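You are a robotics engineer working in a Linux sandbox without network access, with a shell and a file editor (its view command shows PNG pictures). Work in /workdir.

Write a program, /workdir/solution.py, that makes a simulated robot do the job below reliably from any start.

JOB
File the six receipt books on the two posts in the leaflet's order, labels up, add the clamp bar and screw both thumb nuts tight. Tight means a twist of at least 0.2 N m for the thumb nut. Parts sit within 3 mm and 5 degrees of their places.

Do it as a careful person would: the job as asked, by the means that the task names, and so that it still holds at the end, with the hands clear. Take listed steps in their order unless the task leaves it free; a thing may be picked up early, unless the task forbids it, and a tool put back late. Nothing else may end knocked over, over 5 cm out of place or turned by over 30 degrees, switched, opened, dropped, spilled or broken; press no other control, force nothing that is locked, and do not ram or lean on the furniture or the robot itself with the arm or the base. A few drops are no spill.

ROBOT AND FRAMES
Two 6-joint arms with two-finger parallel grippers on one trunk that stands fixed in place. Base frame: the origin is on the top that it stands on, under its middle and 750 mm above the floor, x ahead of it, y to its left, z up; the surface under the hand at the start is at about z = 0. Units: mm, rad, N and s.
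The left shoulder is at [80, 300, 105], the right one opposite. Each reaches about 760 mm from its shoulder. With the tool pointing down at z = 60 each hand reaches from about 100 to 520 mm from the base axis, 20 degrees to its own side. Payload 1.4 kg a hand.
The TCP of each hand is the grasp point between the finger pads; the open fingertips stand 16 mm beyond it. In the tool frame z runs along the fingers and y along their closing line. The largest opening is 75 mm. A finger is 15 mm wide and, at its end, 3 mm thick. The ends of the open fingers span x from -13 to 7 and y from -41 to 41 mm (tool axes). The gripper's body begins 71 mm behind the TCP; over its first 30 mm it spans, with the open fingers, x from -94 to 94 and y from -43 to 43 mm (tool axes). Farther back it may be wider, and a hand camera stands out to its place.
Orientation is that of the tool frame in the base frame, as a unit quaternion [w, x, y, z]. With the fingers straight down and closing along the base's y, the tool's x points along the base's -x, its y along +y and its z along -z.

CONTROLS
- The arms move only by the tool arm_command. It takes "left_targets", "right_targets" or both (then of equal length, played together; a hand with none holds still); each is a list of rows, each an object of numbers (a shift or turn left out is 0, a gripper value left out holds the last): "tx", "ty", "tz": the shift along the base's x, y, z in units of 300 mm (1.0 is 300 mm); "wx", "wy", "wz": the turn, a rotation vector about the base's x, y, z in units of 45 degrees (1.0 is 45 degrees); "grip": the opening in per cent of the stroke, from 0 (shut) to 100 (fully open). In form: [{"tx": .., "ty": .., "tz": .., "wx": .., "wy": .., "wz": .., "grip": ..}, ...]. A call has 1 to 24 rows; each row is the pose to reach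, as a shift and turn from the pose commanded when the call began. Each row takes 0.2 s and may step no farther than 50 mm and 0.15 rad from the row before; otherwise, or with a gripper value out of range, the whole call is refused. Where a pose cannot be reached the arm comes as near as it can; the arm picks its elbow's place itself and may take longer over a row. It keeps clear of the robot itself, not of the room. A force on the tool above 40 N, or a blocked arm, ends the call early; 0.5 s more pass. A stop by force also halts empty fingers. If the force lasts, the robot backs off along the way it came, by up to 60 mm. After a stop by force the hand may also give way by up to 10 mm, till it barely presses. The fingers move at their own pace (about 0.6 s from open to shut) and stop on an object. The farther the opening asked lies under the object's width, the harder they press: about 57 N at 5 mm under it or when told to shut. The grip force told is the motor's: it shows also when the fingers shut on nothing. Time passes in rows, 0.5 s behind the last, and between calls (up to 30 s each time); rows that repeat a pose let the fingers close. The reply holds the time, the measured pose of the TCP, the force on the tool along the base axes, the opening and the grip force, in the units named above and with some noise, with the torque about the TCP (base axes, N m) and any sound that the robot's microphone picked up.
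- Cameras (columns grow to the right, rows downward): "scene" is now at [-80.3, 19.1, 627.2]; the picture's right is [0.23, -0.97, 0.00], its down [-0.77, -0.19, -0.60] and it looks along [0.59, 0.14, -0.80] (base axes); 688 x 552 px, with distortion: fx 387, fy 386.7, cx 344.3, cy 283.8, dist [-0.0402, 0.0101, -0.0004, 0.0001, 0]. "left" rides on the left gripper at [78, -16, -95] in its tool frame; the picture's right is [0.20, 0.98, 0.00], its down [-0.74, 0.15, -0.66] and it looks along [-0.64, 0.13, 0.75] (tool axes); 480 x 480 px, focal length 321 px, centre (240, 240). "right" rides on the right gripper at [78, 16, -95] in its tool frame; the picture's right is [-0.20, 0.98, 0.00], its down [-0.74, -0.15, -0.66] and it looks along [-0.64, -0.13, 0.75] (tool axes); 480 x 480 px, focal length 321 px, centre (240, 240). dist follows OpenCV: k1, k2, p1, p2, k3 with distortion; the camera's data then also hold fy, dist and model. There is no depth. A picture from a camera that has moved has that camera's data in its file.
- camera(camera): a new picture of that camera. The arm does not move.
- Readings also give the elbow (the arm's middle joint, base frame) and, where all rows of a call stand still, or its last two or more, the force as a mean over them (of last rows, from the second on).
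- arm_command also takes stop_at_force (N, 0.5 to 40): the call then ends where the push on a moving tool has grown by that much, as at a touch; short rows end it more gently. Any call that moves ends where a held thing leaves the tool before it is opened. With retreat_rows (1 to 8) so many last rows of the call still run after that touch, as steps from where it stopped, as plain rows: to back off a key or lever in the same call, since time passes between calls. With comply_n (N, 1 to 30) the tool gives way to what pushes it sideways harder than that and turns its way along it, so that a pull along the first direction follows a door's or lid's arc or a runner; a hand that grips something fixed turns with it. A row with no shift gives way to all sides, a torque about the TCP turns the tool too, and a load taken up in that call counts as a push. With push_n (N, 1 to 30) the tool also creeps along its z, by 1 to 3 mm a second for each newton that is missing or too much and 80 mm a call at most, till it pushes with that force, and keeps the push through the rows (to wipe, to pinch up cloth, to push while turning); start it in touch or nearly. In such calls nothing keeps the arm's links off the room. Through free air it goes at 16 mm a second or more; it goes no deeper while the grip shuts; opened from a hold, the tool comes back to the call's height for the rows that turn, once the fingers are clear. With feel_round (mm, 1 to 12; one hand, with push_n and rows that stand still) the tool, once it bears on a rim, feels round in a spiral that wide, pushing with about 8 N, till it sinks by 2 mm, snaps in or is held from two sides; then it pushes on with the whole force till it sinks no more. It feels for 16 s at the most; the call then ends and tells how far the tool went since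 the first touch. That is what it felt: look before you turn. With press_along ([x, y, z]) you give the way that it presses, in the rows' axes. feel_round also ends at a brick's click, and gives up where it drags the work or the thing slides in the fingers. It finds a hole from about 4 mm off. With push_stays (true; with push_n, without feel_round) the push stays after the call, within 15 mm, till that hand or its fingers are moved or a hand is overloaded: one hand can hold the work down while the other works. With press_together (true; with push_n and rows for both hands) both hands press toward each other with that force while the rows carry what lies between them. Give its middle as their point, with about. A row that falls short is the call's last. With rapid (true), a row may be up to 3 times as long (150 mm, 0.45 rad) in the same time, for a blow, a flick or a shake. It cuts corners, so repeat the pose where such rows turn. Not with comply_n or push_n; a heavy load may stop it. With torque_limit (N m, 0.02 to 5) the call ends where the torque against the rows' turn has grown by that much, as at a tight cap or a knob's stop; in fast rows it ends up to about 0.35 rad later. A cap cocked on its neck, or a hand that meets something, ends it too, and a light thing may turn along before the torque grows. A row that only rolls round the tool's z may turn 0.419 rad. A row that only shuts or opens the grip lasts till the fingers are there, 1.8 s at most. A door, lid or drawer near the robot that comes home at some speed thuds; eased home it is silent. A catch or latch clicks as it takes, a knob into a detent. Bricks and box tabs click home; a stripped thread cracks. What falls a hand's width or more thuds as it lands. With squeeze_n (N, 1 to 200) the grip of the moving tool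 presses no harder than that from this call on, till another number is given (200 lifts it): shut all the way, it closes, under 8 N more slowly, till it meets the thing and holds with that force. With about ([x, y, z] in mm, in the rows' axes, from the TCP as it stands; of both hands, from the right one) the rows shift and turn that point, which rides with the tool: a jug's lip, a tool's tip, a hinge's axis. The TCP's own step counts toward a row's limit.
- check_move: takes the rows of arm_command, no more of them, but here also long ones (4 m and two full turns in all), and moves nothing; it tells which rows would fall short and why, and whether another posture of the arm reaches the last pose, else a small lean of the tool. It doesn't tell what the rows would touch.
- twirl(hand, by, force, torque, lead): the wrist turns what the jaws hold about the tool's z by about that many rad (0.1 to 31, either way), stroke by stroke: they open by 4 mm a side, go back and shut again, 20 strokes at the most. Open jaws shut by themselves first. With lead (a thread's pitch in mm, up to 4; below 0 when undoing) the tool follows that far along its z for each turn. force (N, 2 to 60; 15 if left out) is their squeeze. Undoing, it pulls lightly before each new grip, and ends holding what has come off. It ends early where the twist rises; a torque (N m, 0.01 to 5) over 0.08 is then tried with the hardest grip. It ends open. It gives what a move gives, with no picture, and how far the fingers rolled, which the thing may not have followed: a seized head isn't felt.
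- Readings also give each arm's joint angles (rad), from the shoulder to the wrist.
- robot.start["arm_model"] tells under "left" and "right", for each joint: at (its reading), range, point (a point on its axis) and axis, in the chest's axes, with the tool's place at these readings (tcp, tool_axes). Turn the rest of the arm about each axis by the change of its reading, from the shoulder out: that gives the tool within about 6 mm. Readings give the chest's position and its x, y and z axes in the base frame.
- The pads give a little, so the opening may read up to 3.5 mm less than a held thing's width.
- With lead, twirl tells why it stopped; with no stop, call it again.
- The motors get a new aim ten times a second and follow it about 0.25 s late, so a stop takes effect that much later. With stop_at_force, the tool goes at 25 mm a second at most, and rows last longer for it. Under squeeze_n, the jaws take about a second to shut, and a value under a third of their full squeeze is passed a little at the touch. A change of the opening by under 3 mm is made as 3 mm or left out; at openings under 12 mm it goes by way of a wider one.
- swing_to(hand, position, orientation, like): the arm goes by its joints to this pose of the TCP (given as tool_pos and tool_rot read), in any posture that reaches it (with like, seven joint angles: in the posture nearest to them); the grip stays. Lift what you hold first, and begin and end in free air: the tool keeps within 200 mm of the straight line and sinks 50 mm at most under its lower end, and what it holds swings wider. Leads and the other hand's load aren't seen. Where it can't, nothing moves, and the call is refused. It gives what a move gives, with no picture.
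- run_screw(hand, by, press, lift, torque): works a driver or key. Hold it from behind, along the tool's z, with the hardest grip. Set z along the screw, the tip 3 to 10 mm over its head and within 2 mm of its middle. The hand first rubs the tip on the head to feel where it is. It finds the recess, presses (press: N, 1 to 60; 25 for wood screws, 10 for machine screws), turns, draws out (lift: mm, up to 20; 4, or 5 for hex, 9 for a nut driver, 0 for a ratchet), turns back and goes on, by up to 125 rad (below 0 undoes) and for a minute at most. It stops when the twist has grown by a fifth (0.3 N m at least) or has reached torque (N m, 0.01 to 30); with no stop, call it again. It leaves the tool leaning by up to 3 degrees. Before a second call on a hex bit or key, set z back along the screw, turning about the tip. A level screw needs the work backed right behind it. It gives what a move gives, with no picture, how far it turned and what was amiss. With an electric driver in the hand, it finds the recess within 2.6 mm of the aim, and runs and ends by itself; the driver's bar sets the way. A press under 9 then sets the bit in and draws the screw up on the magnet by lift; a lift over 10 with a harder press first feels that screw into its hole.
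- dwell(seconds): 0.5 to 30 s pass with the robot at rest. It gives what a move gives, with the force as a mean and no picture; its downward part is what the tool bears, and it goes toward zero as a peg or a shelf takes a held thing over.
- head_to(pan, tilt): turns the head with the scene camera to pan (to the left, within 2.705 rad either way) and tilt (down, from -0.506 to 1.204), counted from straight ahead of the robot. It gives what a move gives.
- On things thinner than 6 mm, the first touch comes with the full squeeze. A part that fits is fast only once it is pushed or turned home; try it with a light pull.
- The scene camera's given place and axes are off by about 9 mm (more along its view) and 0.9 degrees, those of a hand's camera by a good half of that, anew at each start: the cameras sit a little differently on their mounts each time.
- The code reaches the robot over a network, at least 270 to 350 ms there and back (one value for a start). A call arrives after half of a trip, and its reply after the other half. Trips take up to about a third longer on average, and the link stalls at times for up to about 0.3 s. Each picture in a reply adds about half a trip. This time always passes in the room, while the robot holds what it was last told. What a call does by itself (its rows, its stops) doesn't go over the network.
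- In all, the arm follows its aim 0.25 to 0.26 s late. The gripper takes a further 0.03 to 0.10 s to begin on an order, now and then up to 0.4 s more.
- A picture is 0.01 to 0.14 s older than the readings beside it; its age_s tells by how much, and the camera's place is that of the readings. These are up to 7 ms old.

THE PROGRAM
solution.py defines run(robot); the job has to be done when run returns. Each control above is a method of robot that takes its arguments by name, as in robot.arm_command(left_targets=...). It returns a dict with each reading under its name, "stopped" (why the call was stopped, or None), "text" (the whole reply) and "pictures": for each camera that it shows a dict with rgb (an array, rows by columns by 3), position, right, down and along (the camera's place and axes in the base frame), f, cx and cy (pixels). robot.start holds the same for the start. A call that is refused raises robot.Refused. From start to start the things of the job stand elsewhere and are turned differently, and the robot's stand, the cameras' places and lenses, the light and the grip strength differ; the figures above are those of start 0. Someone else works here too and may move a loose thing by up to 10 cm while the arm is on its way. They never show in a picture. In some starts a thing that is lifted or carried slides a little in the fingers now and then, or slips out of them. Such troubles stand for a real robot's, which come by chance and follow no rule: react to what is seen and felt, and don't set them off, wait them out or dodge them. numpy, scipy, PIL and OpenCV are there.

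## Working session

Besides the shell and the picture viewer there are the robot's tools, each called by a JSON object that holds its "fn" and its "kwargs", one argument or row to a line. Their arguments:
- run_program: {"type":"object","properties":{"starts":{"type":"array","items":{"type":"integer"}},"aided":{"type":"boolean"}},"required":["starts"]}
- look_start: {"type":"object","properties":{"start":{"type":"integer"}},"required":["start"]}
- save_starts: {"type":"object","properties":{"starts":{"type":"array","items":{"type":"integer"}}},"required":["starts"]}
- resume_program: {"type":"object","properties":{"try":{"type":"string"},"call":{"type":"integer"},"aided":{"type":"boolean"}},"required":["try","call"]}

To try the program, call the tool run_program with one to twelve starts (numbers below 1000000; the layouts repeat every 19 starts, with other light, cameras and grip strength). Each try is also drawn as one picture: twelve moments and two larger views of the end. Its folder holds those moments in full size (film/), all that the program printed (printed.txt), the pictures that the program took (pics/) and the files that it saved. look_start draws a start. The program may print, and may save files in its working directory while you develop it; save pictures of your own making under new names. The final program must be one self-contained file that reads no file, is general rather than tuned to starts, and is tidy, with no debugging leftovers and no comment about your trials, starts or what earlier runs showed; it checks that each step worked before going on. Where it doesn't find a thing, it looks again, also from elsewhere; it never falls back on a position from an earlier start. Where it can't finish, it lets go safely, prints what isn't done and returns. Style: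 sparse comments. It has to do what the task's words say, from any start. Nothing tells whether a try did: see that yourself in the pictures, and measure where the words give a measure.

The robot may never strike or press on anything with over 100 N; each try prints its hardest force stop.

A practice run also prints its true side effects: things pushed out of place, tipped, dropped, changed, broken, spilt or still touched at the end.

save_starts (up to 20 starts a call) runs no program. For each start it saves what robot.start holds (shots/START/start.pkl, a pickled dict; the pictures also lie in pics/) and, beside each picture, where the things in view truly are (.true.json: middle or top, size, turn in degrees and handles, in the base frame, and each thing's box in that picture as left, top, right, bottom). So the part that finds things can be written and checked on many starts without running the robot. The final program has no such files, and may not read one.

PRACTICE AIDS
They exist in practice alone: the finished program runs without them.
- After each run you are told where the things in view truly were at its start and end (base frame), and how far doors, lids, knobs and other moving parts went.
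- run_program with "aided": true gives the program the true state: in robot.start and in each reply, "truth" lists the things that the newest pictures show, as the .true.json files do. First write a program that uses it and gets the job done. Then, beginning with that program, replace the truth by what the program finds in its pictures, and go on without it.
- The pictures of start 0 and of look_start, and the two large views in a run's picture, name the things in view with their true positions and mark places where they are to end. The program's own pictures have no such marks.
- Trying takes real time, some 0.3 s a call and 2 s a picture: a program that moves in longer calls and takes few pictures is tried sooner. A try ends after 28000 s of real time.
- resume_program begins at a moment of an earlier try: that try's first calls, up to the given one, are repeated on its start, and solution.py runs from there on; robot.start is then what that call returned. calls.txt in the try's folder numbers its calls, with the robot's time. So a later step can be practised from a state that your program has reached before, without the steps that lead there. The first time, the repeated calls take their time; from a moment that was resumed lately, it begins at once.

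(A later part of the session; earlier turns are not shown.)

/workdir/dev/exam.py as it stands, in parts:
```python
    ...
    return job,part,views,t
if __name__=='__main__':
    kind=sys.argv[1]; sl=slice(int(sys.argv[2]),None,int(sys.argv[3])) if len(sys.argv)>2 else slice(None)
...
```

View /workdir/runs/033_start331/film.png

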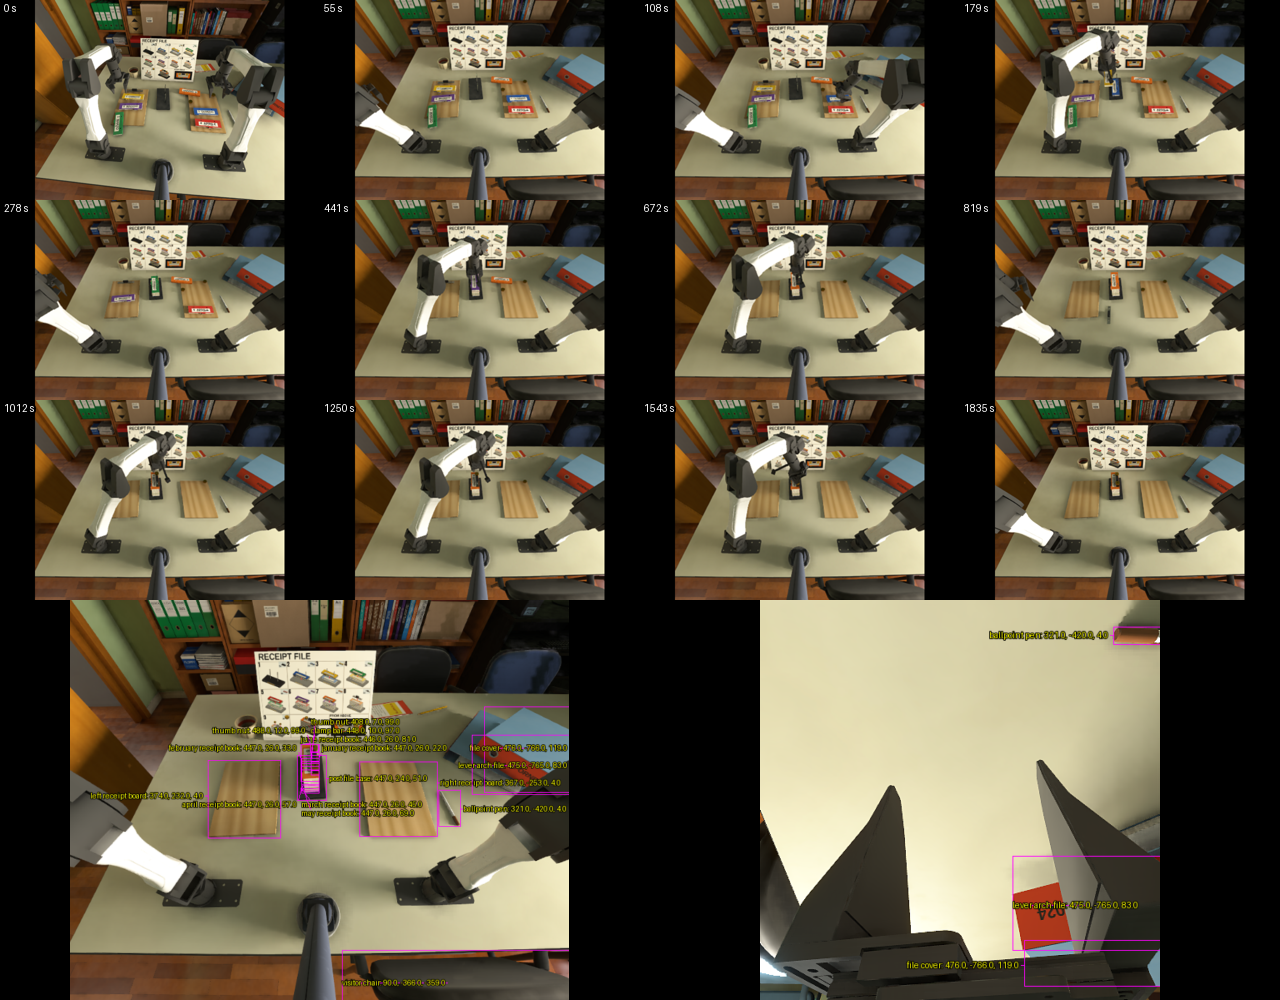

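```bash
cd /workdir; ls runs/033_start331/pics | head -8; ls runs/033_start331/pics | wc -l; cat runs/033_start331/pics/$(ls runs/033_start331/pics | grep json | sed -n 20p); echo; python3 - <<'E'
import glob
for d in sorted(glob.glob('runs/033_*')):
    L=[l.split() for l in open(d+'/calls.txt')]
    dw=[(int(l[0]),float(l[1])) for l in L if l[3]=='dwell']
    groups=[]
    for n,t in dw:
        if groups and n-groups[-1][-1][0]<9: groups[-1].append((n,t))
        else: groups.append([(n,t)])
    print(d,len(L),[(g[0][0],round(g[0][1]),len(g)) for g in groups[:-1]])
E
```

```text
000_left.json
000_left.png
000_right.json
000_right.png
000_scene.json
000_scene.png
005_scene.json
005_scene.png
242
{"position": [399.2, -112.5, 225.7], "right": [-0.9272, -0.2304, -0.2952], "down": [-0.3745, 0.5704, 0.7311], "along": [-0.0, 0.7885, -0.6151], "f": 321.2, "cx": 240.0, "cy": 240.0, "age_s": 0.016}
runs/033_start323 551 []
runs/033_start325 655 []
runs/033_start326 612 [(162, 341, 2)]
runs/033_start328 480 []
runs/033_start329 676 []
runs/033_start330 601 []
runs/033_start331 698 [(93, 204, 2), (323, 762, 3)]
runs/033_start334 598 []
runs/033_start336 545 []
runs/033_start338 675 [(129, 303, 2)]
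runs/033_start340 571 [(269, 604, 2)]
runs/033_start341 612 []
```

```bash
cd /workdir; cat > /tmp/rv.py <<'E'
import glob,cv2,numpy as np,sys,os
def strip(d,n,before=2,after=2):
    L=[l.split() for l in open(d+'/calls.txt')]
    cams=[(int(l[0]),float(l[1])) for l in L if l[3]=='camera']
    P=[p for p in sorted(glob.glob(d+'/pics/*.png'),key=lambda p:int(os.path.basename(p).split('_')[0])) if not os.path.basename(p).startswith('000')]
    assert len(P)==len(cams),(len(P),len(cams))
    i=max(k for k,c in enumerate(cams) if c[0]<n)
    ims=[]
    for k in range(i-before+1,i+after+1):
        im=cv2.imread(P[k]); 
        if im.shape[1]!=480: im=im[60:460,144:544]
        im=cv2.resize(im,(320,320),interpolation=cv2.INTER_AREA); cv2.putText(im,f'{d[-3:]} c{cams[k][0]} {cams[k][1]:.0f}s',(3,16),0,0.55,(0,0,255),2); ims.append(im)
    print(d,[(l[0],l[1],l[3][:3]) for l in L[n-8:n+4]])
    return np.hstack(ims)
if __name__=='__main__':
    a=sys.argv[1:]
    cv2.imwrite('/tmp/rv.png',np.vstack([strip(glob.glob(f'runs/{x.split(":")[0]}')[0],int(x.split(':')[1]),2,3) for x in a]))
E
python3 /tmp/rv.py 033_start326:162 033_start331:93 033_start331:323 033_start338:129 033_start340:269
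```

```text
runs/033_start326 [('155', '323.3', 'arm'), ('156', '323.6', 'cam'), ('157', '335.7', 'arm'), ('158', '337.6', 'arm'), ('159', '337.9', 'cam'), ('160', '339.5', 'arm'), ('161', '339.8', 'cam'), ('162', '341.4', 'dwe'), ('163', '342.7', 'dwe'), ('164', '345.6', 'arm'), ('165', '351.5', 'arm'), ('166', '353.1', 'arm')]
runs/033_start331 [('86', '191.4', 'cam'), ('87', '194.2', 'arm'), ('88', '195.2', 'arm'), ('89', '198.0', 'arm'), ('90', '198.3', 'cam'), ('91', '201.8', 'arm'), ('92', '202.1', 'cam'), ('93', '203.7', 'dwe'), ('94', '205.7', 'arm'), ('95', '207.0', 'dwe'), ('96', '210.6', 'arm'), ('97', '210.9', 'cam')]
runs/033_start331 [('316', '745.9', 'arm'), ('317', '751.4', 'arm'), ('318', '756.8', 'arm'), ('319', '758.4', 'arm'), ('320', '758.7', 'cam'), ('321', '760.2', 'arm'), ('322', '760.5', 'cam'), ('323', '762.3', 'dwe'), ('324', '763.6', 'dwe'), ('325', '769.5', 'arm'), ('326', '774.9', 'arm'), ('327', '775.1', 'cam')]
runs/033_start338 [('122', '292.6', 'cam'), ('123', '295.9', 'che'), ('124', '296.3', 'che'), ('125', '297.0', 'che'), ('126', '297.5', 'che'), ('127', '300.5', 'arm'), ('128', '301.0', 'cam'), ('129', '302.9', 'dwe'), ('130', '305.0', 'arm'), ('131', '306.5', 'dwe'), ('132', '309.5', 'arm'), ('133', '309.9', 'cam')]
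runs/033_start340 [('262', '593.4', 'arm'), ('263', '593.7', 'cam'), ('264', '595.4', 'arm'), ('265', '599.6', 'arm'), ('266', '600.9', 'arm'), ('267', '602.1', 'arm'), ('268', '602.4', 'cam'), ('269', '603.9', 'dwe'), ('270', '605.0', 'arm'), ('271', '606.3', 'dwe'), ('272', '610.4', 'arm'), ('273', '610.7', 'cam')]
```

View /tmp/rv.png

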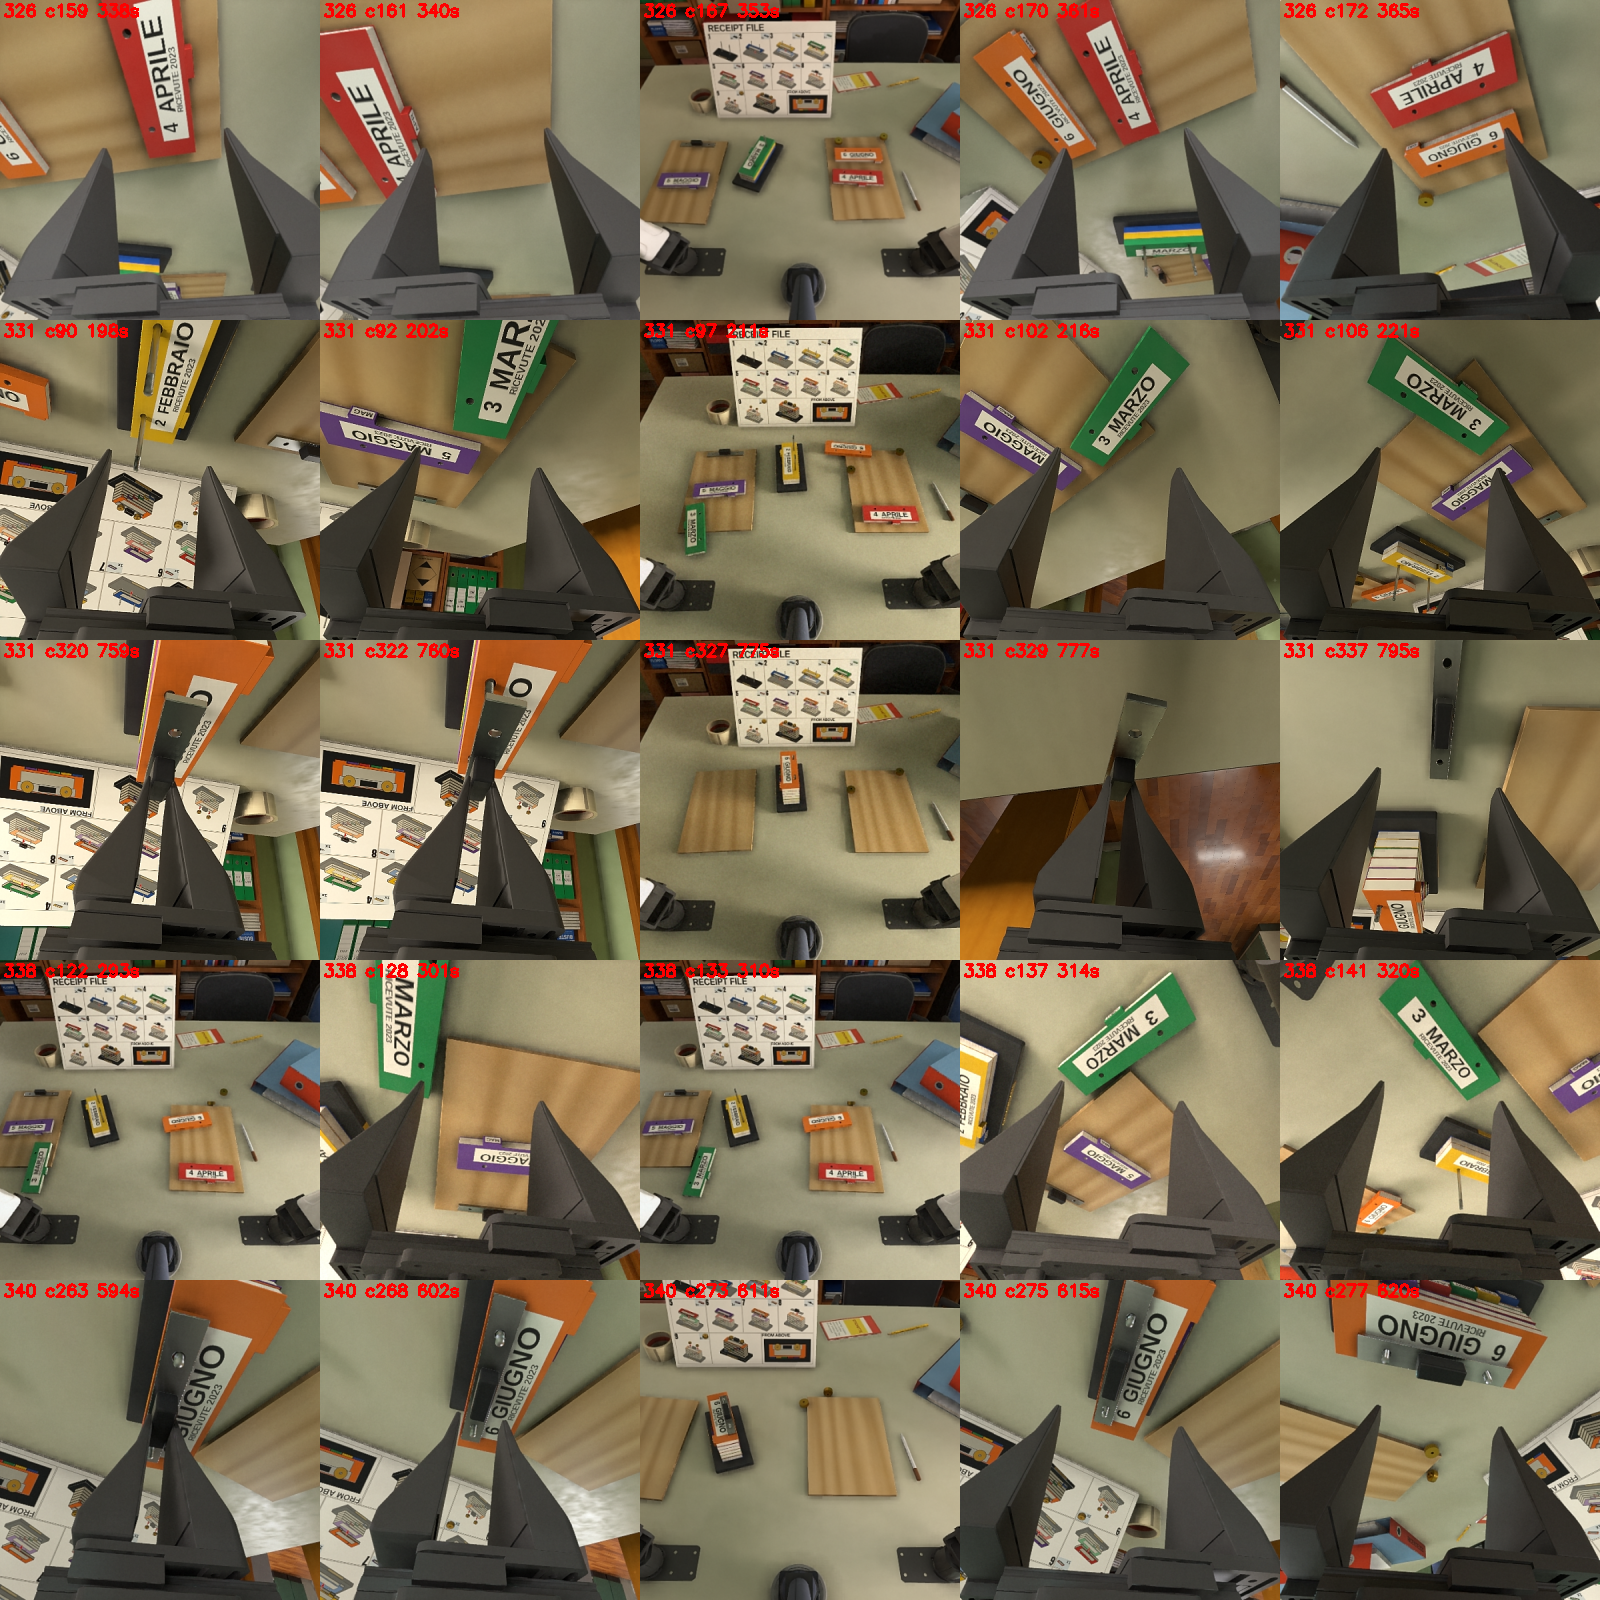

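```bash
cd /workdir; cmp solution.py /tmp/final_v1.py && echo same
```

```text
same
```

{"fn": "run_program", "kwargs": {
  "starts": [343,346,351,352,354,356,358,353,349,350,348,357]
}}

```text
start 343: the program ran to its end; ended at 1725 s after 677 calls; force stops 0; side effects: none; picture: runs/034_start343/film.png
truly, at the start (base frame, mm): post file base middle [391.0, 91.0, 51.0], turned -32.0 degrees; january receipt book middle [331.0, -220.0, 14.0], turned -85.0 degrees; february receipt book middle [426.0, 300.0, 14.0], turned -92.0 degrees; march receipt book middle [213.0, 385.0, 14.0], turned -138.0 degrees; april receipt book middle [246.0, -224.0, 14.0], turned -88.0 degrees; may receipt book middle [342.0, 300.0, 14.0], turned -87.0 degrees; june receipt book middle [414.0, -215.0, 14.0], turned -89.0 degrees; clamp bar middle [508.0, 277.0, 18.0], turned -93.0 degrees; thumb nut middle [502.0, -291.0, 16.0], turned -28.0 degrees; thumb nut middle [419.0, -108.0, 10.0], turned 125.0 degrees; left receipt board middle [360.0, 300.0, 4.0], turned -90.0 degrees; right receipt board middle [349.0, -219.0, 4.0], turned -87.0 degrees; ballpoint pen middle [321.0, -370.0, 4.0], turned -172.0 degrees; tape roll middle [705.0, 335.0, 24.0], turned 180.0 degrees; file cover middle [569.0, -641.0, 44.0], turned to -0.0 degrees (shut 0.0, open 178.0); lever arch file middle [570.0, -640.0, 23.0], turned 138.0 degrees
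truly, at the end (base frame, mm): post file base middle [391.0, 92.0, 51.0], turned -32.0 degrees; january receipt book middle [390.0, 90.0, 22.0], turned -32.0 degrees; february receipt book middle [390.0, 90.0, 33.0], turned -33.0 degrees; march receipt book middle [391.0, 89.0, 45.0], turned -33.0 degrees; april receipt book middle [391.0, 89.0, 57.0], turned -32.0 degrees; may receipt book middle [391.0, 89.0, 69.0], turned -32.0 degrees; june receipt book middle [390.0, 90.0, 81.0], turned -32.0 degrees; clamp bar middle [399.0, 103.0, 97.0], turned -32.0 degrees; thumb nut middle [433.0, 82.0, 99.0], turned -170.0 degrees; thumb nut middle [365.0, 125.0, 99.0], turned -74.0 degrees; ballpoint pen middle [321.0, -370.0, 4.0], turned -172.0 degrees; left receipt board middle [360.0, 300.0, 4.0], turned -90.0 degrees; right receipt board middle [349.0, -219.0, 4.0], turned -87.0 degrees; file cover middle [476.0, -716.0, 119.0], turned to -0.0 degrees (shut 0.0, open 178.0); lever arch file middle [475.0, -715.0, 83.0], turned -144.0 degrees; visitor chair middle [90.0, -316.0, -359.0], turned 90.0 degrees
truly, parts that move: file cover turns from 0 (shut) to 178 (open) degrees: -0 at the start, -0 to -0 on the way, -0 at the end; file cover turns from 0 (shut) to 178 (open) degrees: -0 at the start, -0 to -0 on the way, -0 at the end; file cover turns from 0 (shut) to 178 (open) degrees: -0 at the start, -0 to -0 on the way, -0 at the end

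start 346: the program ran to its end; ended at 1388 s after 530 calls; force stops 0; side effects: none; picture: runs/034_start346/film.png
truly, at the start (base frame, mm): post file base middle [333.0, -30.0, 51.0], turned -112.0 degrees; january receipt book middle [307.0, -274.0, 14.0], turned -90.0 degrees; february receipt book middle [362.0, 253.0, 14.0], turned -96.0 degrees; march receipt book middle [169.0, 231.0, 14.0], turned 93.0 degrees; april receipt book middle [222.0, -271.0, 14.0], turned -93.0 degrees; may receipt book middle [278.0, 259.0, 14.0], turned -91.0 degrees; june receipt book middle [390.0, -277.0, 14.0], turned -94.0 degrees; clamp bar middle [457.0, 264.0, 17.0], turned 40.0 degrees; thumb nut middle [462.0, -172.0, 11.0], turned 173.0 degrees; thumb nut middle [457.0, -267.0, 16.0], turned -175.0 degrees; right receipt board middle [324.0, -274.0, 4.0], turned -92.0 degrees; left receipt board middle [296.0, 258.0, 4.0], turned -94.0 degrees; ballpoint pen middle [271.0, -420.0, 4.0], turned -172.0 degrees; tape roll middle [655.0, 285.0, 24.0], turned 180.0 degrees; receipt file leaflet middle [645.0, 8.0, 133.0], turned -88.0 degrees; label packet middle [795.0, -320.0, 2.0], turned -166.0 degrees
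truly, at the end (base frame, mm): post file base middle [334.0, -30.0, 51.0], turned -112.0 degrees; january receipt book middle [332.0, -29.0, 22.0], turned -112.0 degrees; february receipt book middle [332.0, -30.0, 33.0], turned -112.0 degrees; march receipt book middle [332.0, -30.0, 45.0], turned -112.0 degrees; april receipt book middle [332.0, -29.0, 57.0], turned -113.0 degrees; may receipt book middle [331.0, -29.0, 69.0], turned -112.0 degrees; june receipt book middle [331.0, -30.0, 81.0], turned -112.0 degrees; clamp bar middle [347.0, -37.0, 97.0], turned -112.0 degrees; thumb nut middle [331.0, -73.0, 99.0], turned -55.0 degrees; thumb nut middle [362.0, 1.0, 99.0], turned 163.0 degrees; ballpoint pen middle [271.0, -420.0, 4.0], turned -172.0 degrees; left receipt board middle [296.0, 258.0, 4.0], turned -94.0 degrees; right receipt board middle [324.0, -274.0, 4.0], turned -92.0 degrees; file cover middle [426.0, -766.0, 119.0], turned to -0.0 degrees (shut 0.0, open 178.0); lever arch file middle [425.0, -765.0, 83.0], turned -144.0 degrees; file cover middle [519.0, -691.0, 44.0], turned to -0.0 degrees (shut 0.0, open 178.0)
truly, parts that move: file cover turns from 0 (shut) to 178 (open) degrees: -0 at the start, -0 to -0 on the way, -0 at the end; file cover turns from 0 (shut) to 178 (open) degrees: -0 at the start, -0 to -0 on the way, -0 at the end; file cover turns from 0 (shut) to 178 (open) degrees: -0 at the start, -0 to -0 on the way, -0 at the end

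start 351: the program ran to its end; ended at 1349 s after 509 calls; force stops 0; side effects: none; picture: runs/034_start351/film.png
truly, at the start (base frame, mm): post file base middle [318.0, 107.0, 51.0], turned -3.0 degrees; january receipt book middle [310.0, -156.0, 14.0], turned -79.0 degrees; february receipt book middle [355.0, 367.0, 14.0], turned 101.0 degrees; march receipt book middle [160.0, 254.0, 14.0], turned -88.0 degrees; april receipt book middle [226.0, -169.0, 14.0], turned -82.0 degrees; may receipt book middle [237.0, 317.0, 14.0], turned 95.0 degrees; june receipt book middle [392.0, -144.0, 14.0], turned -83.0 degrees; clamp bar middle [440.0, 350.0, 18.0], turned -90.0 degrees; thumb nut middle [445.0, -275.0, 8.0], turned 33.0 degrees; thumb nut middle [463.0, -97.0, 16.0], turned 84.0 degrees; left receipt board middle [310.0, 350.0, 4.0], turned -90.0 degrees; ballpoint pen middle [271.0, -320.0, 4.0], turned -172.0 degrees; right receipt board middle [327.0, -154.0, 4.0], turned -81.0 degrees; tape roll middle [655.0, 385.0, 24.0], turned 180.0 degrees; receipt file leaflet middle [633.0, 108.0, 133.0], turned -88.0 degrees; file cover middle [519.0, -591.0, 44.0], turned to -0.0 degrees (shut 0.0, open 178.0)
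truly, at the end (base frame, mm): post file base middle [318.0, 107.0, 51.0], turned -3.0 degrees; january receipt book middle [318.0, 105.0, 22.0], turned -3.0 degrees; february receipt book middle [317.0, 105.0, 33.0], turned -3.0 degrees; march receipt book middle [318.0, 105.0, 45.0], turned -2.0 degrees; april receipt book middle [318.0, 104.0, 57.0], turned -3.0 degrees; may receipt book middle [318.0, 104.0, 69.0], turned -3.0 degrees; june receipt book middle [318.0, 105.0, 81.0], turned -3.0 degrees; clamp bar middle [319.0, 121.0, 97.0], turned 177.0 degrees; thumb nut middle [358.0, 119.0, 99.0], turned -88.0 degrees; thumb nut middle [279.0, 123.0, 99.0], turned -34.0 degrees; ballpoint pen middle [271.0, -320.0, 4.0], turned -172.0 degrees; left receipt board middle [310.0, 350.0, 4.0], turned -90.0 degrees; file cover middle [426.0, -666.0, 119.0], turned to -0.0 degrees (shut 0.0, open 178.0); lever arch file middle [425.0, -665.0, 83.0], turned -144.0 degrees; file cover middle [519.0, -591.0, 44.0], turned to -0.0 degrees (shut 0.0, open 178.0); lever arch file middle [520.0, -590.0, 23.0], turned 138.0 degrees
truly, parts that move: file cover turns from 0 (shut) to 178 (open) degrees: -0 at the start, -0 to -0 on the way, -0 at the end; file cover turns from 0 (shut) to 178 (open) degrees: -0 at the start, -0 to -0 on the way, -0 at the end; file cover turns from 0 (shut) to 178 (open) degrees: -0 at the start, -0 to -0 on the way, -0 at the end

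start 352: the program ran to its end; ended at 1490 s after 558 calls; force stops 0; side effects: none; picture: runs/034_start352/film.png
truly, at the start (base frame, mm): post file base middle [316.0, -24.0, 51.0], turned -160.0 degrees; january receipt book middle [331.0, -294.0, 14.0], turned -98.0 degrees; february receipt book middle [438.0, 215.0, 14.0], turned -91.0 degrees; march receipt book middle [226.0, 226.0, 14.0], turned -62.0 degrees; april receipt book middle [247.0, -279.0, 14.0], turned -101.0 degrees; may receipt book middle [354.0, 213.0, 14.0], turned -86.0 degrees; june receipt book middle [490.0, -367.0, 14.0], turned -29.0 degrees; clamp bar middle [502.0, 216.0, 18.0], turned -89.0 degrees; thumb nut middle [497.0, -226.0, 16.0], turned -60.0 degrees; thumb nut middle [511.0, -286.0, 9.0], turned -72.0 degrees; right receipt board middle [348.0, -297.0, 4.0], turned -100.0 degrees; left receipt board middle [372.0, 214.0, 4.0], turned -89.0 degrees; tape roll middle [705.0, 235.0, 24.0], turned 180.0 degrees; receipt file leaflet middle [741.0, -39.0, 133.0], turned -93.0 degrees
truly, at the end (base frame, mm): post file base middle [316.0, -24.0, 51.0], turned -160.0 degrees; january receipt book middle [316.0, -22.0, 22.0], turned -160.0 degrees; february receipt book middle [316.0, -23.0, 33.0], turned -160.0 degrees; march receipt book middle [316.0, -23.0, 45.0], turned -160.0 degrees; april receipt book middle [315.0, -22.0, 57.0], turned -160.0 degrees; may receipt book middle [316.0, -22.0, 69.0], turned -161.0 degrees; june receipt book middle [314.0, -22.0, 81.0], turned -160.0 degrees; clamp bar middle [321.0, -38.0, 97.0], turned 20.0 degrees; thumb nut middle [358.0, -24.0, 99.0], turned 159.0 degrees; thumb nut middle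 [283.0, -51.0, 99.0], turned 89.0 degrees; ballpoint pen middle [321.0, -470.0, 4.0], turned -172.0 degrees; right receipt board middle [348.0, -297.0, 4.0], turned -100.0 degrees; left receipt board middle [372.0, 214.0, 4.0], turned -89.0 degrees; visitor chair middle [90.0, -416.0, -359.0], turned 90.0 degrees
truly, parts that move: file cover turns from 0 (shut) to 178 (open) degrees: -0 at the start, -0 to -0 on the way, -0 at the end; file cover turns from 0 (shut) to 178 (open) degrees: -0 at the start, -0 to -0 on the way, -0 at the end; file cover turns from 0 (shut) to 178 (open) degrees: -0 at the start, -0 to -0 on the way, -0 at the end

start 354: the program ran to its end; ended at 1552 s after 584 calls; force stops 0; side effects: none; picture: runs/034_start354/film.png
truly, at the start (base frame, mm): post file base middle [386.0, 102.0, 51.0], turned 5.0 degrees; january receipt book middle [343.0, -220.0, 14.0], turned -88.0 degrees; february receipt book middle [400.0, 308.0, 14.0], turned -97.0 degrees; march receipt book middle [209.0, 290.0, 14.0], turned 108.0 degrees; april receipt book middle [258.0, -220.0, 14.0], turned -91.0 degrees; may receipt book middle [316.0, 315.0, 14.0], turned -92.0 degrees; june receipt book middle [426.0, -220.0, 14.0], turned -92.0 degrees; clamp bar middle [491.0, 278.0, 15.0], turned -86.0 degrees; thumb nut middle [491.0, -319.0, 16.0], turned 117.0 degrees; thumb nut middle [412.0, -328.0, 9.0], turned -119.0 degrees; left receipt board middle [335.0, 314.0, 4.0], turned -95.0 degrees; right receipt board middle [360.0, -220.0, 4.0], turned -90.0 degrees; ballpoint pen middle [321.0, -370.0, 4.0], turned -172.0 degrees; tape roll middle [705.0, 335.0, 24.0], turned 180.0 degrees; file cover middle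 [569.0, -641.0, 44.0], turned to -0.0 degrees (shut 0.0, open 178.0); lever arch file middle [570.0, -640.0, 23.0], turned 138.0 degrees
truly, at the end (base frame, mm): post file base middle [386.0, 103.0, 51.0], turned 5.0 degrees; january receipt book middle [386.0, 100.0, 22.0], turned 4.0 degrees; february receipt book middle [387.0, 100.0, 33.0], turned 4.0 degrees; march receipt book middle [387.0, 100.0, 45.0], turned 5.0 degrees; april receipt book middle [386.0, 101.0, 57.0], turned 4.0 degrees; may receipt book middle [386.0, 101.0, 69.0], turned 5.0 degrees; june receipt book middle [387.0, 101.0, 81.0], turned 5.0 degrees; clamp bar middle [386.0, 117.0, 97.0], turned 5.0 degrees; thumb nut middle [345.0, 114.0, 99.0], turned 82.0 degrees; thumb nut middle [425.0, 120.0, 99.0], turned -154.0 degrees; ballpoint pen middle [321.0, -370.0, 4.0], turned -172.0 degrees; left receipt board middle [335.0, 314.0, 4.0], turned -95.0 degrees; right receipt board middle [360.0, -220.0, 4.0], turned -90.0 degrees; file cover middle [476.0, -716.0, 119.0], turned to -0.0 degrees (shut 0.0, open 178.0); lever arch file middle [475.0, -715.0, 83.0], turned -144.0 degrees; visitor chair middle [90.0, -316.0, -359.0], turned 90.0 degrees
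truly, parts that move: file cover turns from 0 (shut) to 178 (open) degrees: -0 at the start, -0 to -0 on the way, -0 at the end; file cover turns from 0 (shut) to 178 (open) degrees: -0 at the start, -0 to -0 on the way, -0 at the end; file cover turns from 0 (shut) to 178 (open) degrees: -0 at the start, -0 to -0 on the way, -0 at the end

start 356: the program ran to its end; ended at 1473 s after 573 calls; force stops 0; side effects: none; picture: runs/034_start356/film.png
truly, at the start (base frame, mm): post file base middle [372.0, 122.0, 51.0], turned -12.0 degrees; january receipt book middle [418.0, -72.0, 12.0], turned -179.0 degrees; february receipt book middle [361.0, 343.0, 14.0], turned -100.0 degrees; march receipt book middle [172.0, 398.0, 14.0], turned 82.0 degrees; april receipt book middle [208.0, -175.0, 14.0], turned -94.0 degrees; may receipt book middle [278.0, 354.0, 14.0], turned -95.0 degrees; june receipt book middle [435.0, -276.0, 14.0], turned -13.0 degrees; clamp bar middle [425.0, 333.0, 18.0], turned -98.0 degrees; thumb nut middle [402.0, -137.0, 16.0], turned -119.0 degrees; thumb nut middle [467.0, -204.0, 9.0], turned -22.0 degrees; left receipt board middle [296.0, 352.0, 4.0], turned -98.0 degrees; ballpoint pen middle [271.0, -320.0, 4.0], turned -172.0 degrees; right receipt board middle [310.0, -180.0, 4.0], turned -93.0 degrees; tape roll middle [655.0, 385.0, 24.0], turned 180.0 degrees; file cover middle [519.0, -591.0, 44.0], turned to -0.0 degrees (shut 0.0, open 178.0); lever arch file middle [520.0, -590.0, 23.0], turned 138.0 degrees
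truly, at the end (base frame, mm): post file base middle [372.0, 122.0, 51.0], turned -12.0 degrees; january receipt book middle [372.0, 120.0, 22.0], turned -12.0 degrees; february receipt book middle [372.0, 120.0, 33.0], turned -13.0 degrees; march receipt book middle [372.0, 119.0, 45.0], turned -12.0 degrees; april receipt book middle [372.0, 120.0, 57.0], turned -12.0 degrees; may receipt book middle [372.0, 119.0, 69.0], turned -12.0 degrees; june receipt book middle [373.0, 119.0, 81.0], turned -12.0 degrees; clamp bar middle [376.0, 135.0, 97.0], turned 167.0 degrees; thumb nut middle [336.0, 144.0, 99.0], turned 150.0 degrees; thumb nut middle [414.0, 127.0, 99.0], turned 176.0 degrees; left receipt board middle [296.0, 352.0, 4.0], turned -98.0 degrees; ballpoint pen middle [271.0, -320.0, 4.0], turned -172.0 degrees; file cover middle [426.0, -666.0, 119.0], turned to -0.0 degrees (shut 0.0, open 178.0); lever arch file middle [425.0, -665.0, 83.0], turned -144.0 degrees; right receipt board middle [310.0, -180.0, 4.0], turned -93.0 degrees; file cover middle [519.0, -591.0, 44.0], turned to -0.0 degrees (shut 0.0, open 178.0)
truly, parts that move: file cover turns from 0 (shut) to 178 (open) degrees: -0 at the start, -0 to -0 on the way, -0 at the end; file cover turns from 0 (shut) to 178 (open) degrees: -0 at the start, -0 to -0 on the way, -0 at the end; file cover turns from 0 (shut) to 178 (open) degrees: -0 at the start, -0 to -0 on the way, -0 at the end

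start 358: the program ran to its end; ended at 1647 s after 634 calls; force stops 0; side effects: none; picture: runs/034_start358/film.png
truly, at the start (base frame, mm): post file base middle [362.0, -75.0, 51.0], turned -73.0 degrees; january receipt book middle [343.0, -320.0, 14.0], turned -88.0 degrees; february receipt book middle [429.0, 198.0, 14.0], turned -86.0 degrees; march receipt book middle [199.0, 257.0, 13.0], turned -61.0 degrees; april receipt book middle [258.0, -320.0, 14.0], turned -91.0 degrees; may receipt book middle [346.0, 190.0, 14.0], turned -81.0 degrees; june receipt book middle [426.0, -320.0, 14.0], turned -92.0 degrees; clamp bar middle [524.0, 151.0, 16.0], turned -95.0 degrees; thumb nut middle [518.0, -252.0, 9.0], turned -15.0 degrees; thumb nut middle [421.0, -427.0, 11.0], turned 173.0 degrees; right receipt board middle [360.0, -320.0, 4.0], turned -90.0 degrees; left receipt board middle [364.0, 192.0, 4.0], turned -84.0 degrees; ballpoint pen middle [321.0, -470.0, 4.0], turned -172.0 degrees; tape roll middle [705.0, 235.0, 24.0], turned 180.0 degrees; receipt file leaflet middle [740.0, -45.0, 133.0], turned -90.0 degrees
truly, at the end (base frame, mm): post file base middle [362.0, -75.0, 51.0], turned -73.0 degrees; january receipt book middle [360.0, -76.0, 22.0], turned -73.0 degrees; february receipt book middle [360.0, -76.0, 33.0], turned -73.0 degrees; march receipt book middle [360.0, -75.0, 45.0], turned -74.0 degrees; april receipt book middle [361.0, -76.0, 57.0], turned -73.0 degrees; may receipt book middle [360.0, -76.0, 69.0], turned -74.0 degrees; june receipt book middle [360.0, -75.0, 81.0], turned -73.0 degrees; clamp bar middle [376.0, -72.0, 97.0], turned -73.0 degrees; thumb nut middle [387.0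, -109.0, 99.0], turned -161.0 degrees; thumb nut middle [364.0, -33.0, 99.0], turned 38.0 degrees; ballpoint pen middle [321.0, -470.0, 4.0], turned -172.0 degrees; right receipt board middle [360.0, -320.0, 4.0], turned -90.0 degrees; left receipt board middle [364.0, 192.0, 4.0], turned -85.0 degrees; visitor chair middle [90.0, -416.0, -359.0], turned 90.0 degrees
truly, parts that move: file cover turns from 0 (shut) to 178 (open) degrees: -0 at the start, -0 to -0 on the way, -0 at the end; file cover turns from 0 (shut) to 178 (open) degrees: -0 at the start, -0 to -0 on the way, -0 at the end; file cover turns from 0 (shut) to 178 (open) degrees: -0 at the start, -0 to -0 on the way, -0 at the end

start 353: the program ran to its end; ended at 1416 s after 544 calls; force stops 0; side effects: none; picture: runs/034_start353/film.png
truly, at the start (base frame, mm): post file base middle [383.0, 172.0, 51.0], turned -91.0 degrees; january receipt book middle [309.0, -111.0, 14.0], turned -89.0 degrees; february receipt book middle [414.0, 401.0, 14.0], turned -89.0 degrees; march receipt book middle [211.0, 343.0, 14.0], turned 178.0 degrees; april receipt book middle [224.0, -110.0, 14.0], turned -92.0 degrees; may receipt book middle [495.0, 384.0, 14.0], turned -92.0 degrees; june receipt book middle [392.0, -112.0, 14.0], turned -93.0 degrees; clamp bar middle [371.0, 278.0, 8.0], turned -1.0 degrees; thumb nut middle [455.0, -189.0, 16.0], turned 88.0 degrees; thumb nut middle [463.0, -85.0, 16.0], turned 103.0 degrees; ballpoint pen middle [321.0, -270.0, 4.0], turned -172.0 degrees; left receipt board middle [348.0, 398.0, 4.0], turned -87.0 degrees; right receipt board middle [327.0, -112.0, 4.0], turned -91.0 degrees; file cover middle [569.0,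 -541.0, 44.0], turned to -0.0 degrees (shut 0.0, open 178.0); lever arch file middle [570.0, -540.0, 23.0], turned 138.0 degrees; file cover middle [476.0, -616.0, 119.0], turned to -0.0 degrees (shut 0.0, open 178.0)
truly, at the end (base frame, mm): post file base middle [383.0, 172.0, 51.0], turned -91.0 degrees; january receipt book middle [382.0, 171.0, 22.0], turned -91.0 degrees; february receipt book middle [381.0, 171.0, 33.0], turned -92.0 degrees; march receipt book middle [381.0, 171.0, 45.0], turned -92.0 degrees; april receipt book middle [381.0, 171.0, 57.0], turned -91.0 degrees; may receipt book middle [381.0, 171.0, 69.0], turned -92.0 degrees; june receipt book middle [381.0, 171.0, 81.0], turned -92.0 degrees; clamp bar middle [397.0, 171.0, 97.0], turned 89.0 degrees; thumb nut middle [396.0, 131.0, 99.0], turned -32.0 degrees; thumb nut middle [398.0, 211.0, 99.0], turned -64.0 degrees; left receipt board middle [348.0, 398.0, 4.0], turned -87.0 degrees; ballpoint pen middle [321.0, -270.0, 4.0], turned -172.0 degrees; file cover middle [476.0, -616.0, 119.0], turned to -0.0 degrees (shut 0.0, open 178.0); lever arch file middle [475.0, -615.0, 83.0], turned -144.0 degrees; file cover middle [569.0, -541.0, 44.0], turned to -0.0 degrees (shut 0.0, open 178.0); lever arch file middle [570.0, -540.0, 23.0], turned 138.0 degrees
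truly, parts that move: file cover turns from 0 (shut) to 178 (open) degrees: -0 at the start, -0 to -0 on the way, -0 at the end; file cover turns from 0 (shut) to 178 (open) degrees: -0 at the start, -0 to -0 on the way, -0 at the end; file cover turns from 0 (shut) to 178 (open) degrees: -0 at the start, -0 to -0 on the way, -0 at the end

start 349: the program ran to its end; ended at 1722 s after 653 calls; force stops 0; side effects: none; picture: runs/034_start349/film.png
truly, at the start (base frame, mm): post file base middle [438.0, -21.0, 51.0], turned 176.0 degrees; january receipt book middle [362.0, -282.0, 14.0], turned -94.0 degrees; february receipt book middle [411.0, 181.0, 14.0], turned -113.0 degrees; march receipt book middle [254.0, 242.0, 14.0], turned -110.0 degrees; april receipt book middle [277.0, -272.0, 14.0], turned -97.0 degrees; may receipt book middle [332.0, 211.0, 14.0], turned -108.0 degrees; june receipt book middle [444.0, -291.0, 14.0], turned -98.0 degrees; clamp bar middle [513.0, 130.0, 8.0], turned -109.0 degrees; thumb nut middle [511.0, -263.0, 16.0], turned -96.0 degrees; thumb nut middle [503.0, -332.0, 16.0], turned -96.0 degrees; right receipt board middle [379.0, -284.0, 4.0], turned -96.0 degrees; left receipt board middle [349.0, 205.0, 4.0], turned -111.0 degrees; ballpoint pen middle [321.0, -470.0, 4.0], turned -172.0 degrees; tape roll middle [705.0, 235.0, 24.0], turned 180.0 degrees; receipt file leaflet middle [740.0, -45.0, 133.0], turned -90.0 degrees
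truly, at the end (base frame, mm): post file base middle [438.0, -21.0, 51.0], turned 175.0 degrees; january receipt book middle [439.0, -19.0, 22.0], turned 175.0 degrees; february receipt book middle [438.0, -19.0, 33.0], turned 175.0 degrees; march receipt book middle [439.0, -19.0, 45.0], turned 175.0 degrees; april receipt book middle [438.0, -19.0, 57.0], turned 175.0 degrees; may receipt book middle [439.0, -19.0, 69.0], turned 175.0 degrees; june receipt book middle [437.0, -18.0, 81.0], turned 175.0 degrees; clamp bar middle [436.0, -35.0, 97.0], turned 175.0 degrees; thumb nut middle [477.0, -39.0, 99.0], turned 119.0 degrees; thumb nut middle [397.0, -32.0, 99.0], turned 49.0 degrees; ballpoint pen middle [321.0, -470.0, 4.0], turned -172.0 degrees; right receipt board middle [379.0, -284.0, 4.0], turned -96.0 degrees; left receipt board middle [349.0, 205.0, 4.0], turned -111.0 degrees; visitor chair middle [90.0, -416.0, -359.0], turned 90.0 degrees
truly, parts that move: file cover turns from 0 (shut) to 178 (open) degrees: -0 at the start, -0 to -0 on the way, -0 at the end

start 350: the program ran to its end; ended at 1575 s after 601 calls; force stops 0; side effects: none; picture: runs/034_start350/film.png
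truly, at the start (base frame, mm): post file base middle [447.0, 24.0, 51.0], turned -176.0 degrees; january receipt book middle [350.0, -253.0, 14.0], turned -89.0 degrees; february receipt book middle [439.0, 235.0, 14.0], turned -89.0 degrees; march receipt book middle [230.0, 278.0, 14.0], turned -167.0 degrees; april receipt book middle [265.0, -252.0, 14.0], turned -92.0 degrees; may receipt book middle [356.0, 231.0, 14.0], turned -84.0 degrees; june receipt book middle [518.0, -165.0, 14.0], turned 83.0 degrees; clamp bar middle [504.0, 238.0, 18.0], turned -87.0 degrees; thumb nut middle [425.0, -163.0, 16.0], turned -115.0 degrees; thumb nut middle [500.0, -331.0, 16.0], turned -43.0 degrees; left receipt board middle [374.0, 232.0, 4.0], turned -87.0 degrees; right receipt board middle [367.0, -253.0, 4.0], turned -91.0 degrees; ballpoint pen middle [321.0, -420.0, 4.0], turned -172.0 degrees; tape roll middle [705.0, 285.0, 24.0], turned 180.0 degrees; file cover middle [569.0, -691.0, 44.0], turned to -0.0 degrees (shut 0.0, open 178.0); lever arch file middle [570.0, -690.0, 23.0], turned 138.0 degrees
truly, at the end (base frame, mm): post file base middle [447.0, 23.0, 51.0], turned -177.0 degrees; january receipt book middle [447.0, 26.0, 22.0], turned -176.0 degrees; february receipt book middle [447.0, 25.0, 33.0], turned -177.0 degrees; march receipt book middle [447.0, 26.0, 45.0], turned -177.0 degrees; april receipt book middle [446.0, 25.0, 57.0], turned -177.0 degrees; may receipt book middle [447.0, 26.0, 69.0], turned -177.0 degrees; june receipt book middle [448.0, 26.0, 81.0], turned -177.0 degrees; clamp bar middle [447.0, 9.0, 97.0], turned 4.0 degrees; thumb nut middle [488.0, 12.0, 99.0], turned 133.0 degrees; thumb nut middle [408.0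, 7.0, 99.0], turned 159.0 degrees; ballpoint pen middle [321.0, -420.0, 4.0], turned -172.0 degrees; right receipt board middle [367.0, -253.0, 4.0], turned -91.0 degrees; left receipt board middle [374.0, 232.0, 4.0], turned -87.0 degrees; file cover middle [476.0, -766.0, 119.0], turned to -0.0 degrees (shut 0.0, open 178.0); visitor chair middle [90.0, -366.0, -359.0], turned 90.0 degrees; lever arch file middle [475.0, -765.0, 83.0], turned -144.0 degrees
truly, parts that move: file cover turns from 0 (shut) to 178 (open) degrees: -0 at the start, -0 to -0 on the way, -0 at the end; file cover turns from 0 (shut) to 178 (open) degrees: -0 at the start, -0 to -0 on the way, -0 at the end; file cover turns from 0 (shut) to 178 (open) degrees: -0 at the start, -0 to -0 on the way, -0 at the end

start 348: the program ran to its end; ended at 1656 s after 623 calls; force stops 0; side effects: none; picture: runs/034_start348/film.png
truly, at the start (base frame, mm): post file base middle [448.0, -25.0, 51.0], turned 19.0 degrees; january receipt book middle [339.0, -310.0, 14.0], turned -79.0 degrees; february receipt book middle [416.0, 187.0, 14.0], turned -94.0 degrees; march receipt book middle [256.0, 232.0, 14.0], turned 92.0 degrees; april receipt book middle [256.0, -324.0, 14.0], turned -82.0 degrees; may receipt book middle [332.0, 190.0, 14.0], turned -89.0 degrees; june receipt book middle [421.0, -297.0, 14.0], turned -83.0 degrees; clamp bar middle [481.0, 184.0, 18.0], turned -92.0 degrees; thumb nut middle [511.0, -276.0, 11.0], turned -3.0 degrees; thumb nut middle [515.0, -241.0, 8.0], turned 155.0 degrees; right receipt board middle [357.0, -307.0, 4.0], turned -81.0 degrees; left receipt board middle [351.0, 189.0, 4.0], turned -92.0 degrees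; ballpoint pen middle [321.0, -470.0, 4.0], turned -172.0 degrees; tape roll middle [705.0, 235.0, 24.0], turned 180.0 degrees; receipt file leaflet middle [690.0, -38.0, 133.0], turned -91.0 degrees
truly, at the end (base frame, mm): post file base middle [448.0, -25.0, 51.0], turned 19.0 degrees; january receipt book middle [448.0, -28.0, 22.0], turned 19.0 degrees; february receipt book middle [449.0, -27.0, 33.0], turned 19.0 degrees; march receipt book middle [448.0, -28.0, 45.0], turned 19.0 degrees; april receipt book middle [448.0, -27.0, 57.0], turned 19.0 degrees; may receipt book middle [449.0, -28.0, 69.0], turned 19.0 degrees; june receipt book middle [449.0, -28.0, 81.0], turned 19.0 degrees; clamp bar middle [444.0, -12.0, 97.0], turned 19.0 degrees; thumb nut middle [481.0, 1.0, 99.0], turned -70.0 degrees; thumb nut middle [405.0, -25.0, 99.0], turned 95.0 degrees; ballpoint pen middle [321.0, -470.0, 4.0], turned -172.0 degrees; right receipt board middle [357.0, -307.0, 4.0], turned -81.0 degrees; left receipt board middle [351.0, 189.0, 4.0], turned -92.0 degrees; visitor chair middle [90.0, -416.0, -359.0], turned 90.0 degrees
truly, parts that move: file cover turns from 0 (shut) to 178 (open) degrees: -0 at the start, -0 to -0 on the way, -0 at the end

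start 357: the program ran to its end; ended at 1730 s after 695 calls; force stops 0; side effects: none; picture: runs/034_start357/film.png
truly, at the start (base frame, mm): post file base middle [398.0, 194.0, 51.0], turned -161.0 degrees; january receipt book middle [291.0, -131.0, 14.0], turned -90.0 degrees; february receipt book middle [444.0, 412.0, 14.0], turned -91.0 degrees; march receipt book middle [224.0, 340.0, 14.0], turned -1.0 degrees; april receipt book middle [206.0, -128.0, 14.0], turned -93.0 degrees; may receipt book middle [360.0, 410.0, 14.0], turned -86.0 degrees; june receipt book middle [386.0, -85.0, 14.0], turned 101.0 degrees; clamp bar middle [508.0, 413.0, 18.0], turned -89.0 degrees; thumb nut middle [464.0, -172.0, 11.0], turned 30.0 degrees; thumb nut middle [519.0, -223.0, 8.0], turned 118.0 degrees; ballpoint pen middle [321.0, -270.0, 4.0], turned -172.0 degrees; left receipt board middle [378.0, 411.0, 4.0], turned -89.0 degrees; right receipt board middle [309.0, -132.0, 4.0], turned -92.0 degrees; file cover middle [569.0, -541.0, 44.0], turned to -0.0 degrees (shut 0.0, open 178.0); lever arch file middle [570.0, -540.0, 23.0], turned 138.0 degrees; file cover middle [476.0, -616.0, 119.0], turned to -0.0 degrees (shut 0.0, open 178.0)
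truly, at the end (base frame, mm): post file base middle [398.0, 194.0, 51.0], turned -162.0 degrees; january receipt book middle [398.0, 196.0, 22.0], turned -161.0 degrees; february receipt book middle [398.0, 196.0, 33.0], turned -161.0 degrees; march receipt book middle [398.0, 196.0, 45.0], turned -162.0 degrees; april receipt book middle [397.0, 197.0, 57.0], turned -161.0 degrees; may receipt book middle [398.0, 197.0, 69.0], turned -162.0 degrees; june receipt book middle [397.0, 197.0, 81.0], turned -161.0 degrees; clamp bar middle [402.0, 181.0, 97.0], turned -161.0 degrees; thumb nut middle [364.0, 168.0, 99.0], turned 149.0 degrees; thumb nut middle [440.0, 193.0, 99.0], turned -12.0 degrees; left receipt board middle [378.0, 411.0, 4.0], turned -89.0 degrees; ballpoint pen middle [321.0, -270.0, 4.0], turned -172.0 degrees; file cover middle [476.0, -616.0, 119.0], turned to -0.0 degrees (shut 0.0, open 178.0); lever arch file middle [475.0, -615.0, 83.0], turned -144.0 degrees; right receipt board middle [309.0, -132.0, 4.0], turned -92.0 degrees; file cover middle [569.0, -541.0, 44.0], turned to -0.0 degrees (shut 0.0, open 178.0)
truly, parts that move: file cover turns from 0 (shut) to 178 (open) degrees: -0 at the start, -0 to -0 on the way, -0 at the end; file cover turns from 0 (shut) to 178 (open) degrees: -0 at the start, -0 to -0 on the way, -0 at the end; file cover turns from 0 (shut) to 178 (open) degrees: -0 at the start, -0 to -0 on the way, -0 at the end
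```

```bash
cd /workdir; cmp solution.py /tmp/final_v1.py && cmp solution.py runs/034_start357/solution.py && echo "same file"; for d in runs/034_*; do echo -n "${d##*start}:[$(cat $d/printed.txt)] "; done; echo; python3 - <<'E'
import glob
for d in sorted(glob.glob('runs/034_*')):
    L=[l.split() for l in open(d+'/calls.txt')]
    dw=[(int(l[0]),float(l[1])) for l in L if l[3]=='dwell']
    groups=[]
    for n,t in dw:
        if groups and n-groups[-1][-1][0]<9: groups[-1].append((n,t))
        else: groups.append([(n,t)])
    print(d,len(L),[(g[0][0],round(g[0][1]),len(g)) for g in groups[:-1]],'last',groups[-1])
E
```

```text
same file
343:[] 346:[] 348:[] 349:[] 350:[] 351:[] 352:[] 353:[] 354:[] 356:[] 357:[] 358:[] 
runs/034_start343 677 [(75, 179, 2)] last [(674, 1716.6), (677, 1725.2)]
runs/034_start346 530 [] last [(527, 1378.3), (528, 1379.6)]
runs/034_start348 623 [(130, 304, 2)] last [(620, 1645.7), (623, 1655.7)]
runs/034_start349 653 [(407, 1031, 2), (608, 1619, 2)] last [(650, 1712.4), (653, 1722.2)]
runs/034_start350 601 [(122, 260, 2)] last [(598, 1565.3), (601, 1575.0)]
runs/034_start351 509 [] last [(507, 1341.5), (509, 1348.5)]
runs/034_start352 558 [(81, 177, 2)] last [(555, 1479.0), (556, 1480.3)]
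runs/034_start353 544 [] last [(542, 1408.6), (544, 1415.3)]
runs/034_start354 584 [(215, 499, 2)] last [(581, 1543.1), (584, 1551.4)]
runs/034_start356 573 [(173, 381, 2)] last [(571, 1465.2), (573, 1472.4)]
runs/034_start357 695 [(221, 485, 2), (233, 507, 2), (344, 769, 2)] last [(693, 1723.8), (695, 1730.0)]
runs/034_start358 634 [(60, 119, 2), (205, 438, 2), (342, 797, 3)] last [(631, 1638.0), (632, 1639.4)]
```

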